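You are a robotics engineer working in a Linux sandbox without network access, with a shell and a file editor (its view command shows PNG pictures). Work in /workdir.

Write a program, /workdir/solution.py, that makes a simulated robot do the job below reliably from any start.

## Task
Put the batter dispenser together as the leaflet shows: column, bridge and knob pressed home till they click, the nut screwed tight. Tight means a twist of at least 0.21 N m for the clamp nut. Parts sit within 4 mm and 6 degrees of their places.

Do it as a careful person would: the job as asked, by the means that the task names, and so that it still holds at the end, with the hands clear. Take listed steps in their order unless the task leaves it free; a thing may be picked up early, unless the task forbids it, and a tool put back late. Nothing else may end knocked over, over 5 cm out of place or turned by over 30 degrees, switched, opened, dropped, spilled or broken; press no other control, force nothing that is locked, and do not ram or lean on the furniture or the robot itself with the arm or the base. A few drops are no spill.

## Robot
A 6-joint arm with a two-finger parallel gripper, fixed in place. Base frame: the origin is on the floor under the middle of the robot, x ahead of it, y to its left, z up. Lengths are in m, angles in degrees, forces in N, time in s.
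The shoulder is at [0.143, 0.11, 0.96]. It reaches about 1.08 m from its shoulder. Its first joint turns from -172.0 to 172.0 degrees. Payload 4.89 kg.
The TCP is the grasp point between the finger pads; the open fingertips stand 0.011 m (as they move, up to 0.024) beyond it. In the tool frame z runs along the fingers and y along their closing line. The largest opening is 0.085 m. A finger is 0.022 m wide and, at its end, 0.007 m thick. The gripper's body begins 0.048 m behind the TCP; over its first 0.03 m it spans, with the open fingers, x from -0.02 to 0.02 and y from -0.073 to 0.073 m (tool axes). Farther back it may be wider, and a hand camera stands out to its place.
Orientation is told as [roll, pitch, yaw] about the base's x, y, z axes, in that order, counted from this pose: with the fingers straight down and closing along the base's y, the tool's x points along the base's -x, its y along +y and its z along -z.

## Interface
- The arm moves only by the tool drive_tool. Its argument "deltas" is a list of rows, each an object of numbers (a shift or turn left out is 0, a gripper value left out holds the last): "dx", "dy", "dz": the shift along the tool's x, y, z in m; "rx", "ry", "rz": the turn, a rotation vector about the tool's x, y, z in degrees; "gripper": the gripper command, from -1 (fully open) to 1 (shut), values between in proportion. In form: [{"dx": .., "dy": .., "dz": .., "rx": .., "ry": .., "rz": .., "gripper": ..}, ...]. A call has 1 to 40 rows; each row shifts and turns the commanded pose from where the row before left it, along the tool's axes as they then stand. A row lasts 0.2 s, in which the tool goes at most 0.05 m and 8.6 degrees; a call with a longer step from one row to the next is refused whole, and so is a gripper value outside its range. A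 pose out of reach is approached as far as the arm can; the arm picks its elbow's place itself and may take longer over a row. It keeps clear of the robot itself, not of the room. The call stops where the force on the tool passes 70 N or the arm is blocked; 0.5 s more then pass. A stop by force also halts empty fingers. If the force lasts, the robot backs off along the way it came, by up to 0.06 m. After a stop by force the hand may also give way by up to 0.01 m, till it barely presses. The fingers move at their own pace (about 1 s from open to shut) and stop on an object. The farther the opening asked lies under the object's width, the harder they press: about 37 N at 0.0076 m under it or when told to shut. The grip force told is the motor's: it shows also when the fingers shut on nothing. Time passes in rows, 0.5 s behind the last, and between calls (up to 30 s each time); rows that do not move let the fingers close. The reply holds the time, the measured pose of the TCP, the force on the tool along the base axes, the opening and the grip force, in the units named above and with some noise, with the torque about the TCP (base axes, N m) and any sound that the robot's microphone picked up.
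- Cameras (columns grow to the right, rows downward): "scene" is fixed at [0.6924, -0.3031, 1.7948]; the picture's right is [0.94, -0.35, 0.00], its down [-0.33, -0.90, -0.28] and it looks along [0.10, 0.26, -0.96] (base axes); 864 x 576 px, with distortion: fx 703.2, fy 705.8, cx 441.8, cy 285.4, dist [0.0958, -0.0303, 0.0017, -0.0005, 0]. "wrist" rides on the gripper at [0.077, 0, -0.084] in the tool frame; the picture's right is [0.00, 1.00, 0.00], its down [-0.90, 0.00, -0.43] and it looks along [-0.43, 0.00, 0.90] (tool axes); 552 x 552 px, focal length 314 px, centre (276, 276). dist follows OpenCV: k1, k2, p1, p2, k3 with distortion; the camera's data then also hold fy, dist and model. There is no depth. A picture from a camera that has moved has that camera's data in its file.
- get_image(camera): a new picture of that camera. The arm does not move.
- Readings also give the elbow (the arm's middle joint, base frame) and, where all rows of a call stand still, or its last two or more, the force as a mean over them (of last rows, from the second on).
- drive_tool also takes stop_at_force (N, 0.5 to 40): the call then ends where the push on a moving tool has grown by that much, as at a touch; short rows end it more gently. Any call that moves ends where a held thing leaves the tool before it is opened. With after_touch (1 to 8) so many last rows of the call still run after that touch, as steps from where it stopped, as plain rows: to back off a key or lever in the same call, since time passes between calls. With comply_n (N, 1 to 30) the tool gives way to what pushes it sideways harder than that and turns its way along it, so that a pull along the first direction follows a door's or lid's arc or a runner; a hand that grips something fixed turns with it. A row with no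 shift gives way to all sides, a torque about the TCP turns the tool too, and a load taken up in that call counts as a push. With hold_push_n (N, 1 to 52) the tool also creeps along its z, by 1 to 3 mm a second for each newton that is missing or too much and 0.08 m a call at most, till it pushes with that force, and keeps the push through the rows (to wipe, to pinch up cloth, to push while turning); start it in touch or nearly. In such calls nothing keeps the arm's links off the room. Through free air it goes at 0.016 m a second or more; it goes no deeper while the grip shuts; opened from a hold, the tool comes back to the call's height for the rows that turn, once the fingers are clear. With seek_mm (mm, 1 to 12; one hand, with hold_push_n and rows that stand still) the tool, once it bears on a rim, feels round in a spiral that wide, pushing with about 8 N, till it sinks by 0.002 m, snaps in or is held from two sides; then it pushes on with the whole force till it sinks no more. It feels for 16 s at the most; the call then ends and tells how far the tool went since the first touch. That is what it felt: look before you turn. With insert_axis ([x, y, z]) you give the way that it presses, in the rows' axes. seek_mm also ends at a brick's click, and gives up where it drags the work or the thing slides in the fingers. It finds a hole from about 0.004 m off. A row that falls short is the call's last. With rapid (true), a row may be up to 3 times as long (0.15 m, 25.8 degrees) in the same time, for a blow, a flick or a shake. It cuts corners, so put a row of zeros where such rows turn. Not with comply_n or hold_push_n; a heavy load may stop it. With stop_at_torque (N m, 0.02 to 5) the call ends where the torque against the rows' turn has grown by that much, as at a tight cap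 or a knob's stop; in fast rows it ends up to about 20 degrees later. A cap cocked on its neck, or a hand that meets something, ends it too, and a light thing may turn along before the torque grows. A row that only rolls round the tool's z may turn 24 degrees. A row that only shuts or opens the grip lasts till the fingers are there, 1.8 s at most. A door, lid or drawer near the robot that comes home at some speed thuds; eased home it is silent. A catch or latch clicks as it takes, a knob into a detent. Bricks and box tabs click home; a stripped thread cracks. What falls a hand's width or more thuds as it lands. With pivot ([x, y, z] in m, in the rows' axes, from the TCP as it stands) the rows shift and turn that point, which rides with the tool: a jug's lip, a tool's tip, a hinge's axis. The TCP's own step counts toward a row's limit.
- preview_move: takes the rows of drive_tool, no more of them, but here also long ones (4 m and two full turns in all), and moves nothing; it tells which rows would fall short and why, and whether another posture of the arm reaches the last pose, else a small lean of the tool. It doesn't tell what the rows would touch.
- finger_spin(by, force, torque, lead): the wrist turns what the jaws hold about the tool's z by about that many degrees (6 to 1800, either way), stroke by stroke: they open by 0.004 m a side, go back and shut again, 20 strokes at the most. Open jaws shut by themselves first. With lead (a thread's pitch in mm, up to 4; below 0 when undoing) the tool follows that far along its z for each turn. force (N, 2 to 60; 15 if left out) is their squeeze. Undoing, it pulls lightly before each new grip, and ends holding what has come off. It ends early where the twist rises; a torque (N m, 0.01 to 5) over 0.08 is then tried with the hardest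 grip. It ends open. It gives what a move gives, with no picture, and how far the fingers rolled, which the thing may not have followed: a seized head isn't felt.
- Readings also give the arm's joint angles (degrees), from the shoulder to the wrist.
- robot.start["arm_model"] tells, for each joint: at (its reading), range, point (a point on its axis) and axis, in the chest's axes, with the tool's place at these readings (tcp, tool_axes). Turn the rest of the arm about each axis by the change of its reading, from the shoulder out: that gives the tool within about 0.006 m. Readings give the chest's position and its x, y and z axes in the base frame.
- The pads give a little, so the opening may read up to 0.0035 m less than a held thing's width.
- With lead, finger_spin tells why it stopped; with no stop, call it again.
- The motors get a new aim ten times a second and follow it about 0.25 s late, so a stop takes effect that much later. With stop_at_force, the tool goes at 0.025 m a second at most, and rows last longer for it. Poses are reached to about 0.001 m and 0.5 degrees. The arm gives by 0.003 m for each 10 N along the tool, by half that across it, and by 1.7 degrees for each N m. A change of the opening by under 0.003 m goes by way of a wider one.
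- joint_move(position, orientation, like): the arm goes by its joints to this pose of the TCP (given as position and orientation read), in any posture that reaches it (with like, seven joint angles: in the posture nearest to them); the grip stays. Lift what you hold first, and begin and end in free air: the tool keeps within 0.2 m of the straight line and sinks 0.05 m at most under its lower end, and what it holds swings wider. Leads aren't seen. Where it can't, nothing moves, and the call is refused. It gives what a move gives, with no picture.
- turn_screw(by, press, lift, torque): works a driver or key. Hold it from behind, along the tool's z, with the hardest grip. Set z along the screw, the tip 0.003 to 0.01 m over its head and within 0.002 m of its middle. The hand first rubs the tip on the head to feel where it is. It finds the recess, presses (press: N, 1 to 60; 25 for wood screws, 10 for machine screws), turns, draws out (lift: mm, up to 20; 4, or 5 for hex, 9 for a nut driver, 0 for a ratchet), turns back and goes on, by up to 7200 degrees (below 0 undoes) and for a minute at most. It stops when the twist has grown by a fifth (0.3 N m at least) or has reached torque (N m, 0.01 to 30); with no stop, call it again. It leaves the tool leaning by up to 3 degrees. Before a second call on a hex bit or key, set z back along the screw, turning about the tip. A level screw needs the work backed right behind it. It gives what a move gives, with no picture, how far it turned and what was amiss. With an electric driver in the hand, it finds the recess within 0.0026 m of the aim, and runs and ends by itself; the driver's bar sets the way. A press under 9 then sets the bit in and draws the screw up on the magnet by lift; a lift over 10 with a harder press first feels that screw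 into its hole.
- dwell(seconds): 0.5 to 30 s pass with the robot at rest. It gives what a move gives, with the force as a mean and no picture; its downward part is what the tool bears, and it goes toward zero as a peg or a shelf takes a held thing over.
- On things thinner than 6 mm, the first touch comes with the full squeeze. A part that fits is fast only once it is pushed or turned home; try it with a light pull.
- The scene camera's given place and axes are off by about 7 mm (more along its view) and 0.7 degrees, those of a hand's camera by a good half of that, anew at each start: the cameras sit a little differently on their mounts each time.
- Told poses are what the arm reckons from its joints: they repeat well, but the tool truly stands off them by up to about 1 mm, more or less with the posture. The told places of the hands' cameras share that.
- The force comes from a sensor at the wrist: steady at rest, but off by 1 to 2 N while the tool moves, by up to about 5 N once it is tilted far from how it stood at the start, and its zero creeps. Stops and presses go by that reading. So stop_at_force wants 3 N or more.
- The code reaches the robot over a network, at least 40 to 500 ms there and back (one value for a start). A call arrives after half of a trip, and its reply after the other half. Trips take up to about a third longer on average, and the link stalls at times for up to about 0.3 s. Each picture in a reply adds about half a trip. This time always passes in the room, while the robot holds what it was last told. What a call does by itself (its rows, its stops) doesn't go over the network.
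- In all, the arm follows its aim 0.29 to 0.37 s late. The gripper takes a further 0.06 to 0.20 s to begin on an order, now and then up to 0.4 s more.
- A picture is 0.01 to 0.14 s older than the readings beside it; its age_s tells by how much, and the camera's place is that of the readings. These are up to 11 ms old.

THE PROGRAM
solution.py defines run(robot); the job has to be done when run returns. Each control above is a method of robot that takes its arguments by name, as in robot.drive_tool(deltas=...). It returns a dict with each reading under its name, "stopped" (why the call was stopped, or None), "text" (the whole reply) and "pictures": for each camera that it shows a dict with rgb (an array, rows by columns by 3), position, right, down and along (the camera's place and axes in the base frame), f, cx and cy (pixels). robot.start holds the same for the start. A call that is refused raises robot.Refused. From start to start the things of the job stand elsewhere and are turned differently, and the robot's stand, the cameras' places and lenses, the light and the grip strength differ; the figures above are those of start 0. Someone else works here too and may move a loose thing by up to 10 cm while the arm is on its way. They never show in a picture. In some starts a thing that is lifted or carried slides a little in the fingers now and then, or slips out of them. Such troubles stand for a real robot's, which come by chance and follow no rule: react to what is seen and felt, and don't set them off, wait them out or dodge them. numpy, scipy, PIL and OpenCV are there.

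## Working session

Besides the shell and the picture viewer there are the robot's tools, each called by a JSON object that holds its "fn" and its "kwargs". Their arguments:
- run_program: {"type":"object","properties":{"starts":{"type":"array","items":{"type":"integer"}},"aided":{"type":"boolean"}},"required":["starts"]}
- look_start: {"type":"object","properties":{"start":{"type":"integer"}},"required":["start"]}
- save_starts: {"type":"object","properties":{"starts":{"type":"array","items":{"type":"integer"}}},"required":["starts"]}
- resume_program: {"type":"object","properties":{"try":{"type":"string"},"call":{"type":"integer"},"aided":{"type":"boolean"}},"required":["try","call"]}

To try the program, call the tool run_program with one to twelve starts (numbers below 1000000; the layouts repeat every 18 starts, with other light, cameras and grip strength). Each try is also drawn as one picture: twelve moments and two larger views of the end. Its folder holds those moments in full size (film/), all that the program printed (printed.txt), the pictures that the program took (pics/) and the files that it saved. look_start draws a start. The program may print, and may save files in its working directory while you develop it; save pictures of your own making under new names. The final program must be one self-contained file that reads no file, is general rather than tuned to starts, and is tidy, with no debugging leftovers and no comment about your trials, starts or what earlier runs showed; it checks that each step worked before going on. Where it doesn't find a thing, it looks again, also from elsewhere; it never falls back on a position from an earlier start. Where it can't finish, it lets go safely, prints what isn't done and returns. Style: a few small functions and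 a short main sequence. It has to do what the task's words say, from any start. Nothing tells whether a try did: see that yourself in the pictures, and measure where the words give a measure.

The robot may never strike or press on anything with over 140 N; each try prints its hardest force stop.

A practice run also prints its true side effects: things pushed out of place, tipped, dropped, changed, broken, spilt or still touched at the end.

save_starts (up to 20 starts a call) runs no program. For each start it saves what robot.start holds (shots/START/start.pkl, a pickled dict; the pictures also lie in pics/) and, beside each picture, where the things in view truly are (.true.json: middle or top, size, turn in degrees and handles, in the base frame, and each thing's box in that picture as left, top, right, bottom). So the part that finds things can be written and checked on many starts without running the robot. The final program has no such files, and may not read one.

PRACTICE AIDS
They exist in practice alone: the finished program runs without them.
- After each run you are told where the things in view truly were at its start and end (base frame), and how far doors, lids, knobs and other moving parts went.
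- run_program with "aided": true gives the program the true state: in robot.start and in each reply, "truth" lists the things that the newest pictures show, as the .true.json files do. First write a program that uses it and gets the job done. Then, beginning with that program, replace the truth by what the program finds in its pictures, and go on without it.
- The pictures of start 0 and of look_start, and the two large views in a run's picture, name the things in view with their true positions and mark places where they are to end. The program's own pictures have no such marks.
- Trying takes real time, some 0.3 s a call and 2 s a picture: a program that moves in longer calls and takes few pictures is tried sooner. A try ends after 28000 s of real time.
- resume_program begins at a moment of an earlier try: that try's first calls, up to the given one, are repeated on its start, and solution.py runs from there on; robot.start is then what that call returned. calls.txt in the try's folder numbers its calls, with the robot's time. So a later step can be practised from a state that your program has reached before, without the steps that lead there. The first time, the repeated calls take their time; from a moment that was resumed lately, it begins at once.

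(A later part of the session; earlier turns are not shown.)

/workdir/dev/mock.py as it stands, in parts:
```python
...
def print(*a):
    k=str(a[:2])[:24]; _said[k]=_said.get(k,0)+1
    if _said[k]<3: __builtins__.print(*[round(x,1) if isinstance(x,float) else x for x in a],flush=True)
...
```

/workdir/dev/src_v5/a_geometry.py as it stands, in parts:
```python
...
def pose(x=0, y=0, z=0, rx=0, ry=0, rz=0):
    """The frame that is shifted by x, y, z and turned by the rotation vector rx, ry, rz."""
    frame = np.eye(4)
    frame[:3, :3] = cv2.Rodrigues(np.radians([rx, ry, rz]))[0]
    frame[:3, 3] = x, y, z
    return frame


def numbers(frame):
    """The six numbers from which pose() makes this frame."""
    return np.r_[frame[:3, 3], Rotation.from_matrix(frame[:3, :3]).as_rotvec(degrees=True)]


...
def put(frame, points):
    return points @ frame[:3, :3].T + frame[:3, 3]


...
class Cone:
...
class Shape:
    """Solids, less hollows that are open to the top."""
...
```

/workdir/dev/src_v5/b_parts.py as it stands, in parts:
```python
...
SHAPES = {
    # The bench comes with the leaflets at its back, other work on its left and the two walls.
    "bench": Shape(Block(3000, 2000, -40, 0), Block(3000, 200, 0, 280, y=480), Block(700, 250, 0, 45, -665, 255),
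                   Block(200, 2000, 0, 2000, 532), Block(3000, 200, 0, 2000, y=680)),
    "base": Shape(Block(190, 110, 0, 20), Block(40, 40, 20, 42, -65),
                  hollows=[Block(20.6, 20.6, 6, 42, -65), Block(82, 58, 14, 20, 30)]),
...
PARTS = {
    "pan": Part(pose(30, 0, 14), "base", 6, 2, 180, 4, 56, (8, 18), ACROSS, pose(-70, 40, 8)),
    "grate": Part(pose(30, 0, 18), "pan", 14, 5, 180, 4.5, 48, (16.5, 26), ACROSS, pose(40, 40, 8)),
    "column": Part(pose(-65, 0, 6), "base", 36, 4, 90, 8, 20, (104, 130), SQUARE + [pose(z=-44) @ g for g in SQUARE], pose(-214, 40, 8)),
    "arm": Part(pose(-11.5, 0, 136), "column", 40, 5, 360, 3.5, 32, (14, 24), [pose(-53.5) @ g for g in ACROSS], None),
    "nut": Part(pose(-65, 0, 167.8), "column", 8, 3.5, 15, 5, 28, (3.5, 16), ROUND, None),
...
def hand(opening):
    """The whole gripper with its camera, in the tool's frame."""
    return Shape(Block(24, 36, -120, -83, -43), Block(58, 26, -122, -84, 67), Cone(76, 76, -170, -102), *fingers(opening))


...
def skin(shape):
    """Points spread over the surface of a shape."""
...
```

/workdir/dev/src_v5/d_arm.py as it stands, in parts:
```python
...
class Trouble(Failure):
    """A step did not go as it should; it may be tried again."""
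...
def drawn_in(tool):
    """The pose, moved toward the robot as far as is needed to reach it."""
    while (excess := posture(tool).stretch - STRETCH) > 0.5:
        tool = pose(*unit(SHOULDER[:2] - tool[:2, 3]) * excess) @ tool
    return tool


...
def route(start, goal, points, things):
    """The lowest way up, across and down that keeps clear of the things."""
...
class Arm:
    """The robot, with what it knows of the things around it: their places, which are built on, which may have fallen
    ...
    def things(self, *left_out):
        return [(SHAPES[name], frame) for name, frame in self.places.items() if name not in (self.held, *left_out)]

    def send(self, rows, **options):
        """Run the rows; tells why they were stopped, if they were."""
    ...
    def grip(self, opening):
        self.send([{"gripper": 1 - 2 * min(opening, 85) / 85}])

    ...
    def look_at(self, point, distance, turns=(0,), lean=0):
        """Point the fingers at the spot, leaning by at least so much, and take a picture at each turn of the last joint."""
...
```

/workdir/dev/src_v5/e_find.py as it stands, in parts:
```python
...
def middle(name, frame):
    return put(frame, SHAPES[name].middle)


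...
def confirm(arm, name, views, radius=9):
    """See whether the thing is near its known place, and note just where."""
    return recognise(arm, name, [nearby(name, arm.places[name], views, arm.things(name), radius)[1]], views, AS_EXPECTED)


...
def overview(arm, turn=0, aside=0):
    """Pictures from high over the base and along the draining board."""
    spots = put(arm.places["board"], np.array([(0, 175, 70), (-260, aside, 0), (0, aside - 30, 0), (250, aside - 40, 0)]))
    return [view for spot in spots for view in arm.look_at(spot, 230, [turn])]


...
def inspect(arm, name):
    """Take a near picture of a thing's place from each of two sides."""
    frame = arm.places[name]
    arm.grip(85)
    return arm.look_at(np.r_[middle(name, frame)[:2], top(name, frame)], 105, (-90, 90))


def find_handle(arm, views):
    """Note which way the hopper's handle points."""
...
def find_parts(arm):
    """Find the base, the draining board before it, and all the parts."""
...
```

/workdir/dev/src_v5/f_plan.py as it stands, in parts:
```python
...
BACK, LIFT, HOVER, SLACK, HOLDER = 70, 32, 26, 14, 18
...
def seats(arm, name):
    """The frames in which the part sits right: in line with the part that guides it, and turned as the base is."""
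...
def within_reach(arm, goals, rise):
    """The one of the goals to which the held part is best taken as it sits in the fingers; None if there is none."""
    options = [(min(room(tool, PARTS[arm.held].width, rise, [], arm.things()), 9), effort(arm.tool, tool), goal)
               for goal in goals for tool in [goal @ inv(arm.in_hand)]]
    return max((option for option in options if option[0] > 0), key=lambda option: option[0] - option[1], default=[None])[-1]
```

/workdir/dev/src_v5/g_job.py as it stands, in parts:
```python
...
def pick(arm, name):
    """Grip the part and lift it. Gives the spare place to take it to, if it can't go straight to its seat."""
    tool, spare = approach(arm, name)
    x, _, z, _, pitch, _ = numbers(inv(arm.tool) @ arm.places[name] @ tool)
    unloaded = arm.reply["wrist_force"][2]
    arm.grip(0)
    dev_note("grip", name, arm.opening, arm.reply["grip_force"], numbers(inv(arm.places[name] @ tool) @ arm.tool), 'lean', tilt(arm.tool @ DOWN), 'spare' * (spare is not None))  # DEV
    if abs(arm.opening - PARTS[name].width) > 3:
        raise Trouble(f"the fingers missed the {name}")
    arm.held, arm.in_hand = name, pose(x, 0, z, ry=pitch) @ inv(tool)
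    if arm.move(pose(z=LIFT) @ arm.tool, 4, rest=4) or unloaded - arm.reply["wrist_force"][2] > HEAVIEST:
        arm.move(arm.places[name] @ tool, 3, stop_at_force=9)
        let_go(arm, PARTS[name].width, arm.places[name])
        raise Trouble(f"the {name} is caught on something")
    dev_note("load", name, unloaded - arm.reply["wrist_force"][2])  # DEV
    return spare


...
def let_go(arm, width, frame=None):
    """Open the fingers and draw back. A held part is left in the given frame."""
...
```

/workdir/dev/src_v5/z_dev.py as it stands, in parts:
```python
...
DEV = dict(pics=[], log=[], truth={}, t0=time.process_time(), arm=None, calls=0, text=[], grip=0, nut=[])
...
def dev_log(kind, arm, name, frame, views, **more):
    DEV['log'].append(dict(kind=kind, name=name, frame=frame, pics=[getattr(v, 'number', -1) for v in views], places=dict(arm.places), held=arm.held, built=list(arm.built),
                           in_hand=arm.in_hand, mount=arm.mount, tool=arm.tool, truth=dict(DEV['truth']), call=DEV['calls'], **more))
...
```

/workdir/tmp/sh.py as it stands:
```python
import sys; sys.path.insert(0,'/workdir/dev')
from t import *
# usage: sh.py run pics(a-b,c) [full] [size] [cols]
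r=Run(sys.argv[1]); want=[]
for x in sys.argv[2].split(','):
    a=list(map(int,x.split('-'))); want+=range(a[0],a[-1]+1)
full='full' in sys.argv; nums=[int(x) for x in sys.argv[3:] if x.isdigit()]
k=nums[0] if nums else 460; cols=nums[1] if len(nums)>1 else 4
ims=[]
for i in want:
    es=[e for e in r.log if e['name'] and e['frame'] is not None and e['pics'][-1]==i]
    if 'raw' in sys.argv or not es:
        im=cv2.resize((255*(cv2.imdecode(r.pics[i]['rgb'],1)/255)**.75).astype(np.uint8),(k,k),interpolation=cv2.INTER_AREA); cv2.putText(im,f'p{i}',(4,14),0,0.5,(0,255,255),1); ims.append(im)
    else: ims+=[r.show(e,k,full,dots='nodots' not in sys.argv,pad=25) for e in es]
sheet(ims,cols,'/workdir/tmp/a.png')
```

{"fn": "run_program", "kwargs": {"starts": [19,21,22,25,26,27,28,31,34,35,36,47], "aided": true}}

```text
start 19: the program ran to its end; ended at 1144 s after 460 calls; force stops 0; side effects: none; picture: runs/024_start19/film.png
truly, at the start (base frame, m): drip pan middle [0.753, 0.131, 0.757], turned -45.0 degrees; drip grate middle [0.831, 0.053, 0.761], turned -45.0 degrees; ring arm middle [0.562, 0.297, 0.752], turned 104.0 degrees; batter hopper middle [0.92, -0.045, 0.801], turned -45.0 degrees; plunger rod middle [0.692, 0.192, 0.822], turned -45.0 degrees; return spring middle [0.701, -0.03, 0.758], turned 107.0 degrees; stand column middle [0.651, 0.233, 0.833], turned -45.0 degrees; clamp nut middle [1.066, -0.156, 0.748], turned 60.0 degrees; guide bridge middle [0.75, 0.015, 0.759], turned -45.0 degrees; plunger knob middle [0.733, -0.067, 0.755], turned -141.0 degrees; draining board middle [0.774, 0.053, 0.755], turned -45.0 degrees
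truly, at the end (base frame, m): drip pan middle [0.92, 0.155, 0.763], turned -45.0 degrees; drip grate middle [0.92, 0.156, 0.771], turned -45.0 degrees; ring arm middle [0.89, 0.185, 0.888], turned -45.0 degrees; batter hopper middle [0.932, 0.143, 0.919], turned -44.0 degrees; plunger rod middle [0.919, 0.154, 0.942], turned 167.0 degrees; return spring middle [0.918, 0.155, 0.951], turned 1.0 degrees; stand column middle [0.852, 0.223, 0.831], turned -45.0 degrees; clamp nut middle [0.852, 0.223, 0.908], turned 41.0 degrees; guide bridge middle [0.919, 0.155, 0.975], turned -45.0 degrees; plunger knob middle [0.919, 0.154, 1.015], turned 115.0 degrees
[341 #137 p43] SLID arm 0.29 0.59 0.65 [ 1.4  0.1 -0.3  0.0 -5.8  0.1] err [ 0.0 -1.2  0.4] tilt 6/4
[714 #289 p56] SCREWED 19 grip 27.1 torques [(33, 86)]
The nut took 0.33 N m.
END pan 1.2/0/0 grate 1.2/0/0 column 0.0/0/0 arm 0.3/0/0 nut 0.0/0/0 hopper 0.7/1/0 rod 1.6/0/0 spring 1.1/0/0 bridge 0.8/0/0 knob 1.6/0/0
clicks 3 cpu 57 clock 1143.7

start 21: the program ran to its end; ended at 1526 s after 485 calls; force stops 0; side effects: none; picture: runs/024_start21/film.png
truly, at the start (base frame, m): drip pan middle [0.788, -0.046, 0.757], turned -45.0 degrees; drip grate middle [0.866, -0.124, 0.761], turned -45.0 degrees; ring arm middle [0.64, -0.044, 0.77], turned -19.0 degrees; batter hopper middle [0.956, -0.222, 0.801], turned -45.0 degrees; plunger rod middle [0.728, 0.015, 0.822], turned -45.0 degrees; return spring middle [1.001, -0.374, 0.758], turned 110.0 degrees; stand column middle [0.687, 0.056, 0.833], turned -45.0 degrees; clamp nut middle [0.95, -0.416, 0.748], turned 32.0 degrees; guide bridge middle [0.786, -0.162, 0.759], turned -45.0 degrees; plunger knob middle [0.693, -0.171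, 0.755], turned 98.0 degrees; drip needle middle [0.462, 0.429, 0.792], turned 135.0 degrees; drip needle middle [0.422, 0.469, 0.792], turned 135.0 degrees; coffee flask middle [0.56, 0.458, 0.776], turned -45.0 degrees; folded yellow t-shirt middle [0.696, 0.315, 0.771], turned -44.0 degrees; folded yellow t-shirt middle [0.7, 0.325, 0.75], turned -46.0 degrees; cork funnel middle [0.491, 0.513, 0.748], turned 135.0 degrees
truly, at the end (base frame, m): drip pan middle [0.955, -0.021, 0.763], turned -45.0 degrees; drip grate middle [0.955, -0.02, 0.771], turned -45.0 degrees; ring arm middle [0.925, 0.008, 0.888], turned -45.0 degrees; batter hopper middle [0.966, -0.035, 0.919], turned -45.0 degrees; plunger rod middle [0.954, -0.022, 0.942], turned 176.0 degrees; return spring middle [0.955, -0.023, 0.951], turned 118.0 degrees; stand column middle [0.888, 0.046, 0.831], turned -45.0 degrees; clamp nut middle [0.888, 0.046, 0.908], turned 10.0 degrees; guide bridge middle [0.954, -0.022, 0.975], turned -45.0 degrees; plunger knob middle [0.954, -0.022, 1.015], turned -22.0 degrees
Trying again: the arm slipped out of the fingers.
[906 #304 p65] SCREWED 19 grip 38.5 torques [(35, 56)]
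The nut took 0.35 N m.
END pan 0.8/-0/0 grate 1.0/-0/0 column 0.0/-0/0 arm 1.2/-0/0 nut 0.0/0/0 hopper 3.1/-0/0 rod 2.2/0/0 spring 2.5/0/0 bridge 2.2/-0/0 knob 2.2/0/0
clicks 3 cpu 395 clock 1525.0

start 22: the program ran to its end; ended at 1313 s after 513 calls; force stops 0; side effects: none; picture: runs/024_start22/film.png
truly, at the start (base frame, m): drip pan middle [0.788, 0.166, 0.757], turned -45.0 degrees; drip grate middle [0.866, 0.088, 0.761], turned -45.0 degrees; ring arm middle [0.621, 0.211, 0.766], turned -51.0 degrees; batter hopper middle [0.956, -0.01, 0.801], turned -45.0 degrees; plunger rod middle [0.728, 0.227, 0.822], turned -45.0 degrees; return spring middle [0.762, -0.02, 0.758], turned 99.0 degrees; stand column middle [0.687, 0.268, 0.833], turned -45.0 degrees; clamp nut middle [0.718, 0.015, 0.748], turned 26.0 degrees; guide bridge middle [0.786, 0.05, 0.759], turned -45.0 degrees; plunger knob middle [0.888, -0.165, 0.755], turned -164.0 degrees; draining board middle [0.81, 0.088, 0.755], turned -45.0 degrees
truly, at the end (base frame, m): drip pan middle [0.955, 0.191, 0.763], turned 135.0 degrees; drip grate middle [0.955, 0.191, 0.771], turned -45.0 degrees; ring arm middle [0.925, 0.22, 0.888], turned -45.0 degrees; batter hopper middle [0.967, 0.178, 0.919], turned -43.0 degrees; plunger rod middle [0.954, 0.19, 0.942], turned -41.0 degrees; return spring middle [0.955, 0.19, 0.951], turned 100.0 degrees; stand column middle [0.888, 0.258, 0.831], turned -45.0 degrees; clamp nut middle [0.888, 0.258, 0.908], turned -69.0 degrees; guide bridge middle [0.954, 0.19, 0.975], turned -45.0 degrees; plunger knob middle [0.955, 0.19, 1.015], turned -163.0 degrees
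Trying again: the column slipped out of the fingers.
[816 #313 p65] SCREWED 19 grip 28.6 torques [(34, -23)]
The nut took 0.34 N m.
[979 #378 p81] SLID rod 0.21 0.23 0.71 [ 6.4  0.3 24.6 -0.4  0.3  0.2] err [ 2.0  0.1 -1.3] tilt 1/1
Trying again: the rod doesn't go onto its seat.
END pan 0.3/-0/0 grate 0.3/-0/0 column 0.0/-0/0 arm 0.9/-0/0 nut 0.0/0/0 hopper 1.1/2/0 rod 1.6/0/0 spring 1.0/0/0 bridge 1.6/-0/0 knob 1.0/0/0
clicks 3 cpu 193 clock 1313.2

start 25: the program ran to its end; ended at 1233 s after 482 calls; force stops 0; side effects: none; picture: runs/024_start25/film.png
truly, at the start (base frame, m): drip pan middle [0.647, 0.025, 0.757], turned -45.0 degrees; drip grate middle [0.725, -0.053, 0.761], turned -45.0 degrees; ring arm middle [0.454, 0.089, 0.763], turned -22.0 degrees; batter hopper middle [0.814, -0.151, 0.801], turned -45.0 degrees; plunger rod middle [0.586, 0.086, 0.822], turned -45.0 degrees; return spring middle [0.837, -0.28, 0.758], turned 12.0 degrees; stand column middle [0.545, 0.127, 0.833], turned -45.0 degrees; clamp nut middle [0.709, -0.261, 0.748], turned -113.0 degrees; guide bridge middle [0.644, -0.091, 0.759], turned -45.0 degrees; plunger knob middle [0.749, -0.299, 0.755], turned 34.0 degrees; draining board middle [0.668, -0.053, 0.755], turned -45.0 degrees; dispenser base middle [0.792, 0.071, 0.761], turned -45.0 degrees; folded yellow t-shirt middle [0.555, 0.386, 0.771], turned -44.0 degrees
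truly, at the end (base frame, m): drip pan middle [0.813, 0.05, 0.763], turned -45.0 degrees; drip grate middle [0.813, 0.051, 0.771], turned -45.0 degrees; ring arm middle [0.784, 0.079, 0.888], turned -45.0 degrees; batter hopper middle [0.825, 0.038, 0.919], turned -45.0 degrees; plunger rod middle [0.813, 0.051, 0.942], turned -45.0 degrees; return spring middle [0.814, 0.05, 0.951], turned 13.0 degrees; stand column middle [0.746, 0.117, 0.831], turned -45.0 degrees; clamp nut middle [0.746, 0.117, 0.908], turned -125.0 degrees; guide bridge middle [0.813, 0.051, 0.975], turned -45.0 degrees; plunger knob middle [0.813, 0.051, 1.015], turned 31.0 degrees
[693 #279 p55] SCREWED 19 grip 35.8 torques [(33, -80)]
The nut took 0.33 N m.
[775 #312 p62] SLID hopper 0.04 0.18 0.53 [-0.9  0.1 11.8  0.2  1.4 -0.0] err [ 0.3 -0.6 -0.3] tilt 2/2
Trying again: the bridge slipped out of the fingers.
END pan 0.3/0/0 grate 1.2/0/0 column 0.0/0/0 arm 0.2/0/0 nut 0.0/0/0 hopper 1.4/0/0 rod 1.2/0/0 spring 0.9/0/0 bridge 1.3/0/0 knob 1.2/0/0
clicks 3 cpu 144 clock 1232.8

start 26: the program ran to its end; ended at 3494 s after 640 calls; force stops 0; side effects: none; picture: runs/024_start26/film.png
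truly, at the start (base frame, m): drip pan middle [0.612, 0.06, 0.757], turned -45.0 degrees; drip grate middle [0.689, -0.018, 0.761], turned -45.0 degrees; ring arm middle [0.459, 0.039, 0.765], turned 129.0 degrees; batter hopper middle [0.779, -0.116, 0.801], turned -45.0 degrees; plunger rod middle [0.551, 0.121, 0.822], turned -45.0 degrees; return spring middle [0.563, -0.112, 0.758], turned -108.0 degrees; stand column middle [0.51, 0.162, 0.833], turned -45.0 degrees; clamp nut middle [0.668, -0.223, 0.748], turned -151.0 degrees; guide bridge middle [0.609, -0.056, 0.759], turned -45.0 degrees; plunger knob middle [0.758, -0.289, 0.755], turned -72.0 degrees; draining board middle [0.633, -0.018, 0.755], turned -45.0 degrees; dispenser base middle [0.757, 0.106, 0.761], turned -45.0 degrees
truly, at the end (base frame, m): drip pan middle [0.778, 0.085, 0.763], turned -45.0 degrees; drip grate middle [0.778, 0.085, 0.771], turned -45.0 degrees; ring arm middle [0.459, 0.039, 0.765], turned 129.0 degrees; batter hopper middle [0.779, -0.116, 0.801], turned -45.0 degrees; plunger rod middle [0.551, 0.121, 0.822], turned -45.0 degrees; return spring middle [0.563, -0.112, 0.758], turned -108.0 degrees; stand column middle [0.504, 0.187, 0.841], turned -45.0 degrees; clamp nut middle [0.668, -0.223, 0.748], turned -151.0 degrees; guide bridge middle [0.609, -0.056, 0.759], turned -45.0 degrees; plunger knob middle [0.758, -0.289, 0.755], turned -72.0 degrees; folded yellow t-shirt middle [0.519, 0.421, 0.771], turned -44.0 degrees; folded yellow t-shirt middle [0.524, 0.431, 0.75], turned -46.0 degrees; leaflet middle [0.821, 0.567, 0.873], turned -45.0 degrees; dispenser base middle [0.757, 0.106, 0.761], turned -45.0 degrees
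Trying again: the column slipped out of the fingers.
Trying again: there is no way to grip the column where it was seen.
Trying again: there is no way to grip the column where it was seen.
Trying again: there is no way to grip the column where it was seen.
Trying again: the column isn't where it was seen.
Trying again: the column isn't where it was seen.
Trying again: the column isn't where it was seen.
Trying again: the column isn't where it was seen.
Trying again: there is no way to grip the column where it was seen.
Not done: the column can't be brought to its seat. Still loose: column, arm, nut, hopper, rod, spring, bridge, knob.
END pan 209.8/0/0 grate 209.8/0/0 column 10.0/0/19 arm 184.7/174/28 nut 469.7/0/0 hopper 319.2/0/0 rod 121.7/0/0 spring 301.7/0/0 bridge 280.7/0/0 knob 519.3/0/0
clicks 0 cpu 4172 clock 3493.4

start 27: the program ran to its end; ended at 1441 s after 489 calls; force stops 0; side effects: none; picture: runs/024_start27/film.png
truly, at the start (base frame, m): drip pan middle [0.647, 0.095, 0.757], turned -45.0 degrees; drip grate middle [0.725, 0.018, 0.761], turned -45.0 degrees; ring arm middle [0.423, 0.167, 0.757], turned 95.0 degrees; batter hopper middle [0.814, -0.08, 0.801], turned -45.0 degrees; plunger rod middle [0.586, 0.156, 0.822], turned -45.0 degrees; return spring middle [0.603, -0.085, 0.758], turned 35.0 degrees; stand column middle [0.545, 0.197, 0.833], turned -45.0 degrees; clamp nut middle [0.896, -0.28, 0.748], turned -160.0 degrees; guide bridge middle [0.644, -0.021, 0.759], turned -45.0 degrees; plunger knob middle [0.665, -0.145, 0.755], turned -154.0 degrees; draining board middle [0.668, 0.018, 0.755], turned -45.0 degrees; dispenser base middle [0.792, 0.141, 0.761], turned -45.0 degrees
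truly, at the end (base frame, m): drip pan middle [0.813, 0.12, 0.763], turned -45.0 degrees; drip grate middle [0.812, 0.12, 0.771], turned -45.0 degrees; ring arm middle [0.783, 0.148, 0.888], turned -47.0 degrees; batter hopper middle [0.824, 0.106, 0.919], turned -42.0 degrees; plunger rod middle [0.811, 0.118, 0.942], turned -47.0 degrees; return spring middle [0.812, 0.118, 0.951], turned 35.0 degrees; stand column middle [0.746, 0.187, 0.831], turned -46.0 degrees; clamp nut middle [0.746, 0.187, 0.908], turned 179.0 degrees; guide bridge middle [0.811, 0.118, 0.975], turned -45.0 degrees; plunger knob middle [0.811, 0.118, 1.015], turned -155.0 degrees
Trying again: the pan slipped out of the fingers.
[931 #308 p65] SCREWED 19 grip 42.8 torques [(31, 226)]
The nut took 0.31 N m.
END pan 0.4/-0/0 grate 1.4/-0/0 column 0.0/-1/0 arm 1.6/-2/0 nut 0.0/0/0 hopper 2.6/3/0 rod 3.1/0/0 spring 2.4/0/0 bridge 3.2/-0/0 knob 3.1/0/0
clicks 3 cpu 144 clock 1440.3

start 28: the program ran to its end; ended at 1364 s after 518 calls; force stops 0; side effects: none; picture: runs/024_start28/film.png
truly, at the start (base frame, m): drip pan middle [0.859, 0.025, 0.757], turned -45.0 degrees; drip grate middle [0.937, -0.053, 0.761], turned -45.0 degrees; ring arm middle [0.837, 0.174, 0.752], turned 120.0 degrees; batter hopper middle [1.027, -0.151, 0.801], turned -45.0 degrees; plunger rod middle [0.798, 0.086, 0.822], turned -45.0 degrees; return spring middle [0.685, -0.025, 0.758], turned 13.0 degrees; stand column middle [0.757, 0.127, 0.833], turned -45.0 degrees; clamp nut middle [0.878, -0.205, 0.748], turned 144.0 degrees; guide bridge middle [0.856, -0.091, 0.759], turned -45.0 degrees; plunger knob middle [0.921, -0.261, 0.755], turned -85.0 degrees; drip needle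 middle [0.532, 0.5, 0.792], turned 135.0 degrees; folded yellow t-shirt middle [0.767, 0.386, 0.771], turned -44.0 degrees; drip needle middle [0.493, 0.54, 0.792], turned 135.0 degrees; folded yellow t-shirt middle [0.771, 0.395, 0.75], turned -46.0 degrees; coffee flask middle [0.631, 0.529, 0.776], turned -45.0 degrees
truly, at the end (base frame, m): drip pan middle [1.025, 0.05, 0.763], turned 135.0 degrees; drip grate middle [1.025, 0.05, 0.771], turned -45.0 degrees; ring arm middle [0.995, 0.079, 0.888], turned -45.0 degrees; batter hopper middle [1.038, 0.037, 0.919], turned -45.0 degrees; plunger rod middle [1.025, 0.049, 0.942], turned -57.0 degrees; return spring middle [1.025, 0.05, 0.951], turned -1.0 degrees; stand column middle [0.958, 0.117, 0.831], turned -135.0 degrees; clamp nut middle [0.958, 0.117, 0.908], turned 153.0 degrees; guide bridge middle [1.025, 0.049, 0.975], turned -45.0 degrees; plunger knob middle [1.025, 0.049, 1.015], turned -70.0 degrees
Trying again: the arm slipped out of the fingers.
[859 #329 p72] SCREWED 19 grip 44.0 torques [(33, 199)]
The nut took 0.33 N m.
END pan 0.3/-0/0 grate 0.3/-0/0 column 0.0/-0/0 arm 0.9/-0/0 nut 0.0/0/0 hopper 0.5/-0/0 rod 0.9/0/0 spring 0.3/0/0 bridge 1.1/-0/0 knob 0.9/0/0
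clicks 3 cpu 126 clock 1364.2

start 31: the program ran to its end; ended at 1293 s after 474 calls; force stops 0; side effects: none; picture: runs/024_start31/film.png
truly, at the start (base frame, m): drip pan middle [0.788, 0.025, 0.757], turned -45.0 degrees; drip grate middle [0.866, -0.053, 0.761], turned -45.0 degrees; ring arm middle [0.551, 0.09, 0.757], turned 138.0 degrees; batter hopper middle [0.956, -0.151, 0.801], turned -45.0 degrees; plunger rod middle [0.728, 0.086, 0.822], turned -45.0 degrees; return spring middle [0.846, -0.158, 0.766], turned -45.0 degrees; stand column middle [0.687, 0.127, 0.833], turned -45.0 degrees; clamp nut middle [0.795, -0.199, 0.748], turned 108.0 degrees; guide bridge middle [0.786, -0.091, 0.759], turned -45.0 degrees; plunger knob middle [0.925, -0.242, 0.763], turned 135.0 degrees; draining board middle [0.81, -0.053, 0.755], turned -45.0 degrees
truly, at the end (base frame, m): drip pan middle [0.955, 0.05, 0.763], turned -45.0 degrees; drip grate middle [0.954, 0.05, 0.771], turned -45.0 degrees; ring arm middle [0.925, 0.079, 0.888], turned -45.0 degrees; batter hopper middle [0.967, 0.038, 0.919], turned -45.0 degrees; plunger rod middle [0.954, 0.05, 0.942], turned 174.0 degrees; return spring middle [0.954, 0.049, 0.951], turned 180.0 degrees; stand column middle [0.887, 0.117, 0.831], turned -45.0 degrees; clamp nut middle [0.888, 0.117, 0.908], turned 84.0 degrees; guide bridge middle [0.954, 0.05, 0.975], turned -45.0 degrees; plunger knob middle [0.954, 0.05, 1.015], turned 135.0 degrees
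[802 #296 p61] SCREWED 19 grip 28.9 torques [(31, 130)]
The nut took 0.31 N m.
END pan 1.3/0/0 grate 0.6/0/0 column 0.0/0/0 arm 0.4/0/0 nut 1.0/0/0 hopper 1.5/0/0 rod 0.6/0/0 spring 0.5/0/0 bridge 0.8/0/0 knob 0.6/0/0
clicks 3 cpu 69 clock 1292.7

start 34: the program ran to its end; ended at 1218 s after 448 calls; force stops 0; side effects: none; picture: runs/024_start34/film.png
truly, at the start (base frame, m): drip pan middle [0.682, -0.011, 0.757], turned -45.0 degrees; drip grate middle [0.76, -0.088, 0.761], turned -45.0 degrees; ring arm middle [0.48, 0.131, 0.756], turned 138.0 degrees; batter hopper middle [0.85, -0.187, 0.801], turned -45.0 degrees; plunger rod middle [0.622, 0.05, 0.822], turned -45.0 degrees; return spring middle [0.73, -0.277, 0.758], turned 89.0 degrees; stand column middle [0.581, 0.091, 0.833], turned -45.0 degrees; clamp nut middle [0.687, -0.237, 0.748], turned 82.0 degrees; guide bridge middle [0.68, -0.127, 0.759], turned -45.0 degrees; plunger knob middle [0.942, -0.3, 0.755], turned -134.0 degrees; draining board middle [0.704, -0.088, 0.755], turned -45.0 degrees
truly, at the end (base frame, m): drip pan middle [0.849, 0.015, 0.763], turned -45.0 degrees; drip grate middle [0.849, 0.014, 0.771], turned -45.0 degrees; ring arm middle [0.819, 0.044, 0.888], turned -45.0 degrees; batter hopper middle [0.861, 0.002, 0.919], turned -45.0 degrees; plunger rod middle [0.849, 0.014, 0.942], turned -45.0 degrees; return spring middle [0.849, 0.014, 0.951], turned 89.0 degrees; stand column middle [0.781, 0.081, 0.831], turned -45.0 degrees; clamp nut middle [0.782, 0.081, 0.908], turned 60.0 degrees; guide bridge middle [0.849, 0.015, 0.975], turned -45.0 degrees; plunger knob middle [0.849, 0.014, 1.015], turned -134.0 degrees
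[754 #276 p55] SCREWED 19 grip 41.0 torques [(34, 105)]
The nut took 0.34 N m.
END pan 0.7/-0/0 grate 0.5/-0/0 column 0.0/-0/0 arm 0.5/-0/0 nut 1.0/0/0 hopper 0.8/-0/0 rod 0.5/0/0 spring 0.5/0/0 bridge 0.9/-0/0 knob 0.5/0/0
clicks 3 cpu 56 clock 1217.9

start 35: the program ran to its end; ended at 1157 s after 453 calls; force stops 0; side effects: none; picture: runs/024_start35/film.png
truly, at the start (base frame, m): drip pan middle [0.788, 0.166, 0.757], turned -45.0 degrees; drip grate middle [0.866, 0.088, 0.761], turned -45.0 degrees; ring arm middle [0.665, 0.171, 0.77], turned -45.0 degrees; batter hopper middle [0.956, -0.01, 0.801], turned -45.0 degrees; plunger rod middle [0.728, 0.227, 0.822], turned -45.0 degrees; return spring middle [0.764, -0.028, 0.758], turned 70.0 degrees; stand column middle [0.687, 0.268, 0.833], turned -45.0 degrees; clamp nut middle [0.864, -0.128, 0.748], turned 163.0 degrees; guide bridge middle [0.786, 0.05, 0.759], turned -45.0 degrees; plunger knob middle [0.952, -0.208, 0.755], turned -23.0 degrees; drip needle middle [0.462, 0.641, 0.792], turned 135.0 degrees; folded yellow t-shirt middle [0.696, 0.527, 0.771], turned -44.0 degrees; folded yellow t-shirt middle [0.7, 0.537, 0.75], turned -46.0 degrees
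truly, at the end (base frame, m): drip pan middle [0.954, 0.191, 0.763], turned -45.0 degrees; drip grate middle [0.954, 0.19, 0.771], turned -45.0 degrees; ring arm middle [0.925, 0.22, 0.888], turned -45.0 degrees; batter hopper middle [0.966, 0.179, 0.919], turned -45.0 degrees; plunger rod middle [0.953, 0.191, 0.942], turned -177.0 degrees; return spring middle [0.954, 0.191, 0.951], turned 54.0 degrees; stand column middle [0.888, 0.258, 0.831], turned -45.0 degrees; clamp nut middle [0.888, 0.258, 0.908], turned 68.0 degrees; guide bridge middle [0.954, 0.191, 0.975], turned -45.0 degrees; plunger knob middle [0.953, 0.191, 1.015], turned -24.0 degrees
[718 #281 p55] SCREWED 19 grip 44.8 torques [(30, 114)]
The nut took 0.30 N m.
END pan 1.6/-0/0 grate 2.0/-0/0 column 0.0/-0/0 arm 1.1/-0/0 nut 0.0/0/0 hopper 2.4/-0/0 rod 2.6/0/0 spring 1.6/0/0 bridge 1.6/-0/0 knob 2.6/0/0
clicks 3 cpu 81 clock 1156.6

start 36: the program ran to its end; ended at 1184 s after 453 calls; force stops 0; side effects: none; picture: runs/024_start36/film.png
truly, at the start (base frame, m): drip pan middle [0.682, -0.011, 0.757], turned -45.0 degrees; drip grate middle [0.76, -0.088, 0.761], turned -45.0 degrees; ring arm middle [0.552, -0.036, 0.772], turned 143.0 degrees; batter hopper middle [0.85, -0.187, 0.801], turned -45.0 degrees; plunger rod middle [0.622, 0.05, 0.822], turned -45.0 degrees; return spring middle [0.722, -0.285, 0.758], turned -42.0 degrees; stand column middle [0.581, 0.091, 0.833], turned -45.0 degrees; clamp nut middle [0.984, -0.278, 0.748], turned 8.0 degrees; guide bridge middle [0.68, -0.127, 0.759], turned -45.0 degrees; plunger knob middle [0.928, -0.354, 0.755], turned -45.0 degrees; draining board middle [0.704, -0.088, 0.755], turned -45.0 degrees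; dispenser base middle [0.827, 0.035, 0.761], turned -45.0 degrees; folded yellow t-shirt middle [0.59, 0.35, 0.771], turned -44.0 degrees; folded yellow t-shirt middle [0.594, 0.36, 0.75], turned -46.0 degrees
truly, at the end (base frame, m): drip pan middle [0.849, 0.014, 0.763], turned -45.0 degrees; drip grate middle [0.85, 0.014, 0.771], turned -45.0 degrees; ring arm middle [0.819, 0.044, 0.888], turned -45.0 degrees; batter hopper middle [0.862, 0.001, 0.919], turned -45.0 degrees; plunger rod middle [0.85, 0.014, 0.942], turned -44.0 degrees; return spring middle [0.85, 0.014, 0.951], turned -42.0 degrees; stand column middle [0.782, 0.081, 0.831], turned -45.0 degrees; clamp nut middle [0.782, 0.081, 0.908], turned -13.0 degrees; guide bridge middle [0.849, 0.014, 0.975], turned -45.0 degrees; plunger knob middle [0.85, 0.014, 1.015], turned -44.0 degrees
[742 #282 p55] SCREWED 19 grip 25.7 torques [(31, 32)]
The nut took 0.31 N m.
END pan 0.6/-0/0 grate 0.5/-0/0 column 0.0/-0/0 arm 1.2/-0/0 nut 0.0/0/0 hopper 0.8/-0/0 rod 0.5/0/0 spring 0.5/0/0 bridge 0.8/-0/0 knob 0.5/0/0
clicks 3 cpu 74 clock 1183.3

start 47: the program ran to its end; ended at 1148 s after 449 calls; force stops 0; side effects: none; picture: runs/024_start47/film.png
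truly, at the start (base frame, m): drip pan middle [0.788, 0.166, 0.757], turned -45.0 degrees; drip grate middle [0.866, 0.088, 0.761], turned -45.0 degrees; ring arm middle [0.593, 0.219, 0.763], turned 140.0 degrees; batter hopper middle [0.956, -0.01, 0.801], turned -45.0 degrees; plunger rod middle [0.728, 0.227, 0.822], turned -45.0 degrees; return spring middle [0.861, -0.14, 0.758], turned -63.0 degrees; stand column middle [0.687, 0.268, 0.833], turned -45.0 degrees; clamp nut middle [0.882, -0.058, 0.756], turned 135.0 degrees; guide bridge middle [0.786, 0.05, 0.759], turned -45.0 degrees; plunger knob middle [1.039, -0.226, 0.755], turned -91.0 degrees
truly, at the end (base frame, m): drip pan middle [0.955, 0.191, 0.763], turned -44.0 degrees; drip grate middle [0.955, 0.192, 0.771], turned -44.0 degrees; ring arm middle [0.925, 0.22, 0.888], turned -45.0 degrees; batter hopper middle [0.967, 0.179, 0.919], turned -44.0 degrees; plunger rod middle [0.954, 0.192, 0.942], turned -176.0 degrees; return spring middle [0.953, 0.192, 0.951], turned -76.0 degrees; stand column middle [0.888, 0.258, 0.831], turned -45.0 degrees; clamp nut middle [0.888, 0.258, 0.908], turned 114.0 degrees; guide bridge middle [0.954, 0.192, 0.975], turned -45.0 degrees; plunger knob middle [0.954, 0.192, 1.015], turned -91.0 degrees
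[698 #275 p55] SCREWED 19 grip 40.0 torques [(30, 159)]
The nut took 0.30 N m.
END pan 0.8/1/0 grate 1.0/1/0 column 0.0/-0/0 arm 1.2/-0/0 nut 0.0/0/0 hopper 1.6/1/0 rod 1.8/0/0 spring 2.8/0/0 bridge 1.9/-0/0 knob 1.8/0/0
clicks 3 cpu 67 clock 1147.7
```

```bash
cd /workdir; export OMP_NUM_THREADS=1; sed -n '/grip column/,$p' runs/024_start26/log.txt | grep "column\|HEARD" | cut -c1-150 | head -24; python tmp/sh.py 24_26 35-42 full 330 4
```

```text
[272 #101 p33] grip column 20 22.8 [-0.5  0.4 -0.1  0.0 -0.2  0.1] lean 0.2 
[275 #102 p33] load column 2.6
[277 #103 p33] TROUBLE the column slipped out of the fingers
[303 #113 p37] seen column 0.36 of18  err [ 81.5 161.2 -89.4] tilt 90/19
[351 #121 p41] seen column 0.58 of17  err [ 58.5 161.9 -89.5] tilt 90/19
[408 #131 p45] seen column 0.44 of35  err [ 49.1 166.4 -89.5] tilt 90/19
[408 #131 p45] sits column [-157.4  201.3  -80.1] -155.09 2.19
[408 #131 p45] TROUBLE there is no way to grip the column where it was seen
[457 #141 p49] seen column 0.3 of17  err [-63.2 155.5 -89.4] tilt 90/19
[505 #149 p53] seen column 0.53 of17  err [ 67.3 154.4 -89.4] tilt 90/19
[562 #159 p57] seen column 0.4 of35  err [ 61.7 154.6 -89.4] tilt 90/19
[562 #159 p57] sits column [-144.8  189.5  -80.0] -155.0 0.32
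[562 #159 p57] TROUBLE there is no way to grip the column where it was seen
[616 #169 p61] seen column 0.3 of17  err [-53.4 144.7 -89.4] tilt 90/19
[663 #177 p65] seen column 0.44 of17  err [ 89.4 185.5 -89.4] tilt 90/19
[720 #187 p69] seen column 0.37 of35  err [ 85.3 182.4 -89.4] tilt 90/19
[754 #195 p73] seen column 0.41 of17  err [  8.0 107.7 -14.4] tilt 0/19
[798 #200 p75] seen column 0.32 of31  err [ -5.7  18.0 -14.4] tilt 0/19
[847 #208 p79] seen column 0.32 of17  err [ 84.5 163.5 -89.4] tilt 90/19
[895 #216 p83] seen column 0.47 of17  err [ 80.5 172.5 -89.4] tilt 90/19
[940 #221 p85] seen column 0.42 of35  err [ 72.7 169.3 -89.5] tilt 90/19
[940 #221 p85] sits column [-133.7  204.3  -80.0] -154.98 1.3
[940 #221 p85] TROUBLE there is no way to grip the column where it was seen
[990 #231 p89] seen column 0.32 of17  err [-63.7 155.6 -89.4] tilt 90/19
```

View /workdir/tmp/a.png

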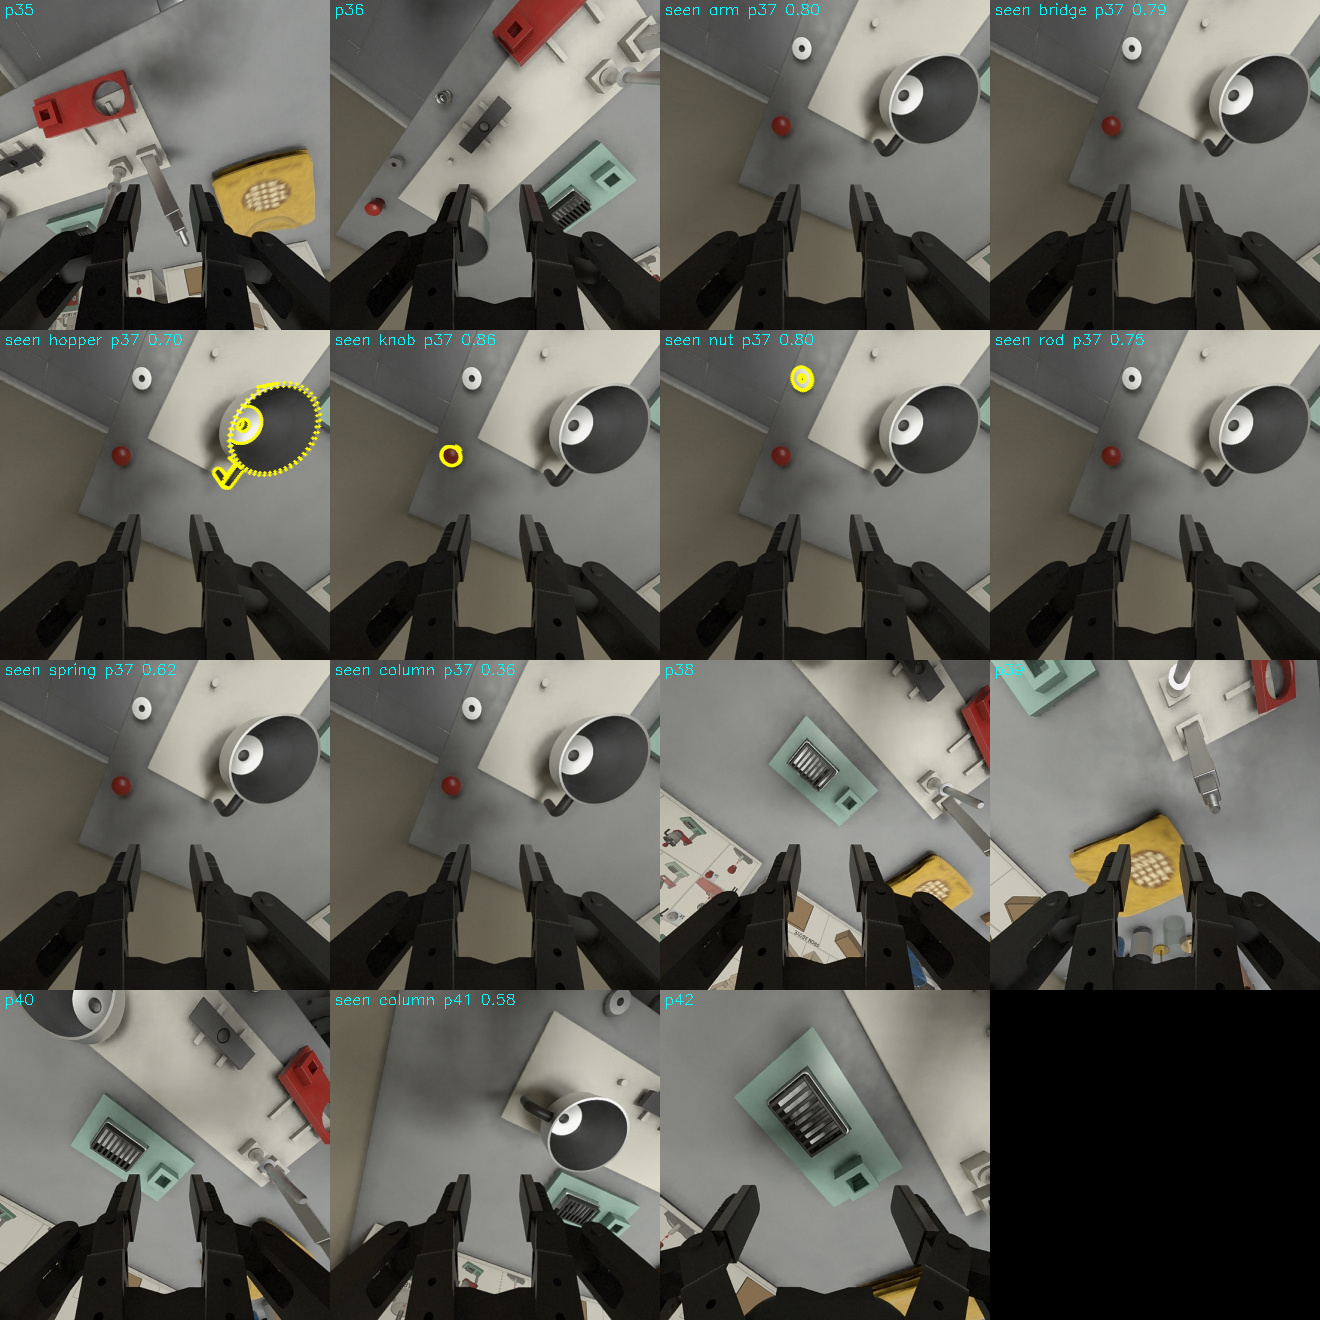

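```bash
cd /workdir && cp solution.py tmp/solution_v5.py && grep -h -B2 "slipped" runs/024_start{21,22,25,27,28}/log.txt runs/021_start11/log.txt | cut -c1-130; cat > solution.py <<'E'
import numpy as np
def run(robot):
    r=robot.start
    def say(r,tag):
        T={t['name']:t for t in r.get('truth') or []}
        s=' '.join(f"{k[:8]} {np.round(np.array(T[k]['centre'])*1000-np.array(r['position'])*1000,1)} t{T[k]['tilt']}" for k in ('stand column',) if k in T)
        print(tag,round(r['clock'],1),np.round(np.array(r['position'])*1000),np.round(r['wrist_force'],1),round(r['opening']*1000,1),r['grip_force'],s,r['stopped'] and r['stopped'][:60],r.get('heard'))
    say(r,'start')
    for d in range(2): say(robot.dwell(seconds=0.5),d)
E
```

```text
[399 #132 p42] grip arm 32 38.4 [-0.1  0.8 -0.2  0.0 -0.2 -0.1] lean 0.5 
[402 #133 p42] STOP stopped in row 9: the held thing left the tool; the commanded pose is now the measured one
[402 #133 p42] TROUBLE the arm slipped out of the fingers
--
[263 #98 p33] there column 0.53 [-0.0  0.0]
[266 #100 p33] grip column 20 28.8 [ 0.4  0.1 -0.5 -0.3 -0.1  0.1] lean 0.32 
[269 #101 p33] TROUBLE the column slipped out of the fingers
--
[1010 #407 p89] load bridge 0.8
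[1012 #408 p89] STOP stopped in row 8: the held thing left the tool; the commanded pose is now the measured one
[1012 #408 p89] TROUBLE the bridge slipped out of the fingers
--
[147 #39 p15] grip pan 56 42.3 [ 0.5 -0.2  0.2 -0.1 -0.2  0.3] lean 0.22 
[150 #40 p15] STOP stopped in row 11: the held thing left the tool; the commanded pose is now the measured one
[150 #40 p15] TROUBLE the pan slipped out of the fingers
--
[415 #158 p49] grip arm 32 43.8 [ 0.0 -0.2 -0.2 -0.0 -0.1 -0.0] lean 14.1 
[418 #159 p49] STOP stopped in row 13: the held thing left the tool; the commanded pose is now the measured one
[418 #159 p49] TROUBLE the arm slipped out of the fingers
--
[282 #93 p30] there column 0.38 [0.0 0.0]
[291 #97 p30] grip column 20 21.4 [ 0.3 -0.3 -0.1  0.1 -0.3 -0.1] lean 0.0 
[299 #99 p30] TROUBLE the column slipped out of the fingers
```

{"fn": "resume_program", "kwargs": {"try": "024_start26", "call": 103, "aided": true}}

```text
start 26: the program ran to its end; ended at 279 s after 2 calls; force stops 0; side effects: none; picture: runs/025_start26/film.png
truly, at the start (base frame, m): drip pan middle [0.612, 0.06, 0.757], turned -45.0 degrees; drip grate middle [0.689, -0.018, 0.761], turned -45.0 degrees; ring arm middle [0.459, 0.039, 0.765], turned 129.0 degrees; batter hopper middle [0.779, -0.116, 0.801], turned -45.0 degrees; plunger rod middle [0.551, 0.121, 0.822], turned -45.0 degrees; return spring middle [0.563, -0.112, 0.758], turned -108.0 degrees; stand column middle [0.51, 0.162, 0.833], turned -45.0 degrees; clamp nut middle [0.668, -0.223, 0.748], turned -151.0 degrees; guide bridge middle [0.609, -0.056, 0.759], turned -45.0 degrees; plunger knob middle [0.758, -0.289, 0.755], turned -72.0 degrees; draining board middle [0.633, -0.018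, 0.755], turned -45.0 degrees; dispenser base middle [0.757, 0.106, 0.761], turned -45.0 degrees
truly, at the end (base frame, m): drip pan middle [0.778, 0.085, 0.763], turned -45.0 degrees; drip grate middle [0.778, 0.085, 0.771], turned -45.0 degrees; ring arm middle [0.459, 0.039, 0.765], turned 129.0 degrees; batter hopper middle [0.779, -0.116, 0.801], turned -45.0 degrees; plunger rod middle [0.551, 0.121, 0.822], turned -45.0 degrees; return spring middle [0.563, -0.112, 0.758], turned -108.0 degrees; stand column middle [0.504, 0.187, 0.84], turned -45.0 degrees; clamp nut middle [0.668, -0.223, 0.748], turned -151.0 degrees; guide bridge middle [0.609, -0.056, 0.759], turned -45.0 degrees; plunger knob middle [0.758, -0.289, 0.755], turned -72.0 degrees; draining board middle [0.633, -0.018, 0.755], turned -45.0 degrees; folded yellow t-shirt middle [0.519, 0.421, 0.771], turned -44.0 degrees; dispenser base middle [0.757, 0.106, 0.761], turned -45.0 degrees; folded yellow t-shirt middle [0.524, 0.431, 0.75], turned -46.0 degrees
start 277.1 [ 510.  162. 1041.] [0.4 0.8 0.9] 0.0 17.9 stand co [  -5.6   25.  -200.7] t19 stopped in row 7: the held thing left the tool; the commande None
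0 278.2 [ 510.  162. 1041.] [0.4 0.7 0.7] 0.0 18.5 stand co [  -5.7   24.9 -200.6] t19 None None
1 279.3 [ 510.  162. 1040.] [0.5 0.4 0.7] 0.0 18.0 stand co [  -5.7   24.9 -200.5] t19 None None
```

```bash
cd /workdir && sed -i 's/@ arm.tool, 4, rest=4) or unloaded/@ arm.tool, 4, rest=2) or unloaded/' dev/src/g_job.py && python dev/build.py && cat >> solution.py <<'E'

def drops(robot):
    arm = Arm(robot); find_parts(arm); rng = DEV['rng']
    for name in PARTS:
        try:
            if not confirm(arm, name, inspect(arm, name)): raise Trouble('gone')
            if name == 'hopper': find_handle(arm, inspect(arm, name))
            spare = pick(arm, name); part = PARTS[name]
            seat = spare if spare is not None else within_reach(arm, seats(arm, name), part.entry + HOVER - 8)
            points = np.vstack([skin(hand(arm.opening)), put(arm.in_hand, skin(SHAPES[name]))])
            frames = route(arm.tool, drawn_in(pose(z=part.entry + HOVER) @ seat @ inv(arm.in_hand)), points, arm.things())
            n = min(int(rng.integers(0, 8)), len(frames) - 3); start = arm.tool
            steps = [numbers(inv(a) @ b) / (1000, 1000, 1000, 1, 1, 1) for a, b in pairwise([arm.tool, *frames[:n + 3]])]
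            rows = [dict(zip(("dx", "dy", "dz", "rx", "ry", "rz"), step.tolist())) for step in steps]
            rows[n]['gripper'] = 1 - 2 * (arm.opening + 4) / 85
            was = arm.tool @ arm.in_hand; arm.held = None; arm.send(rows); fell = frames[n + 1] @ arm.in_hand
        except Trouble as t:
            print(name, 'TROUBLE', t); arm.held = None; n = -1; fell = was = arm.places.get(name, pose())
        try:
            arm.places[name] = fell; arm.upset.add(name)
            let_go(arm, PARTS[name].width); DEV['truth'].pop(name, None)
            views = overview(arm); dev_log('dropped', arm, name, fell, views)
            t = DEV['truth'].get(name)
            if t:
                c = np.array(t['centre']) * 1000
                print(name, 'h', round(fell[2, 3] - was[2, 3] + 32), 'at', np.round(put(inv(arm.places['board']), c)).astype(int).tolist(), 'moved', round(norm((c - middle(name, fell))[:2])), 'tilt', t['tilt'])
                if c[2] > 700:
                    arm.grip(85); dev_log('near', arm, name, fell, arm.look_at(np.r_[c[:2], c[2] + (60 if t['tilt'] < 60 and name in ('column', 'rod', 'hopper') else 20)], 105, (-90, 90)))
            else: print(name, 'h', round(fell[2, 3] - was[2, 3] + 32), 'NOT IN VIEW')
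        except Trouble as t: print(name, 'TROUBLE2', t)
        arm.places[name] = arm.places['base'] @ PARTS[name].seat; arm.upset.discard(name)
        if t and not isinstance(t, Exception) and name in ('column', 'hopper', 'rod') and t['tilt'] < 60:
            SHAPES['x' + name] = Shape(Cone(*[130 if name == 'hopper' else 60] * 2, -80, 80)); arm.places['x' + name] = pose(*c)
_run = drops
def dev_verdict(arm): pass
E
```

```text
1332 lines
```

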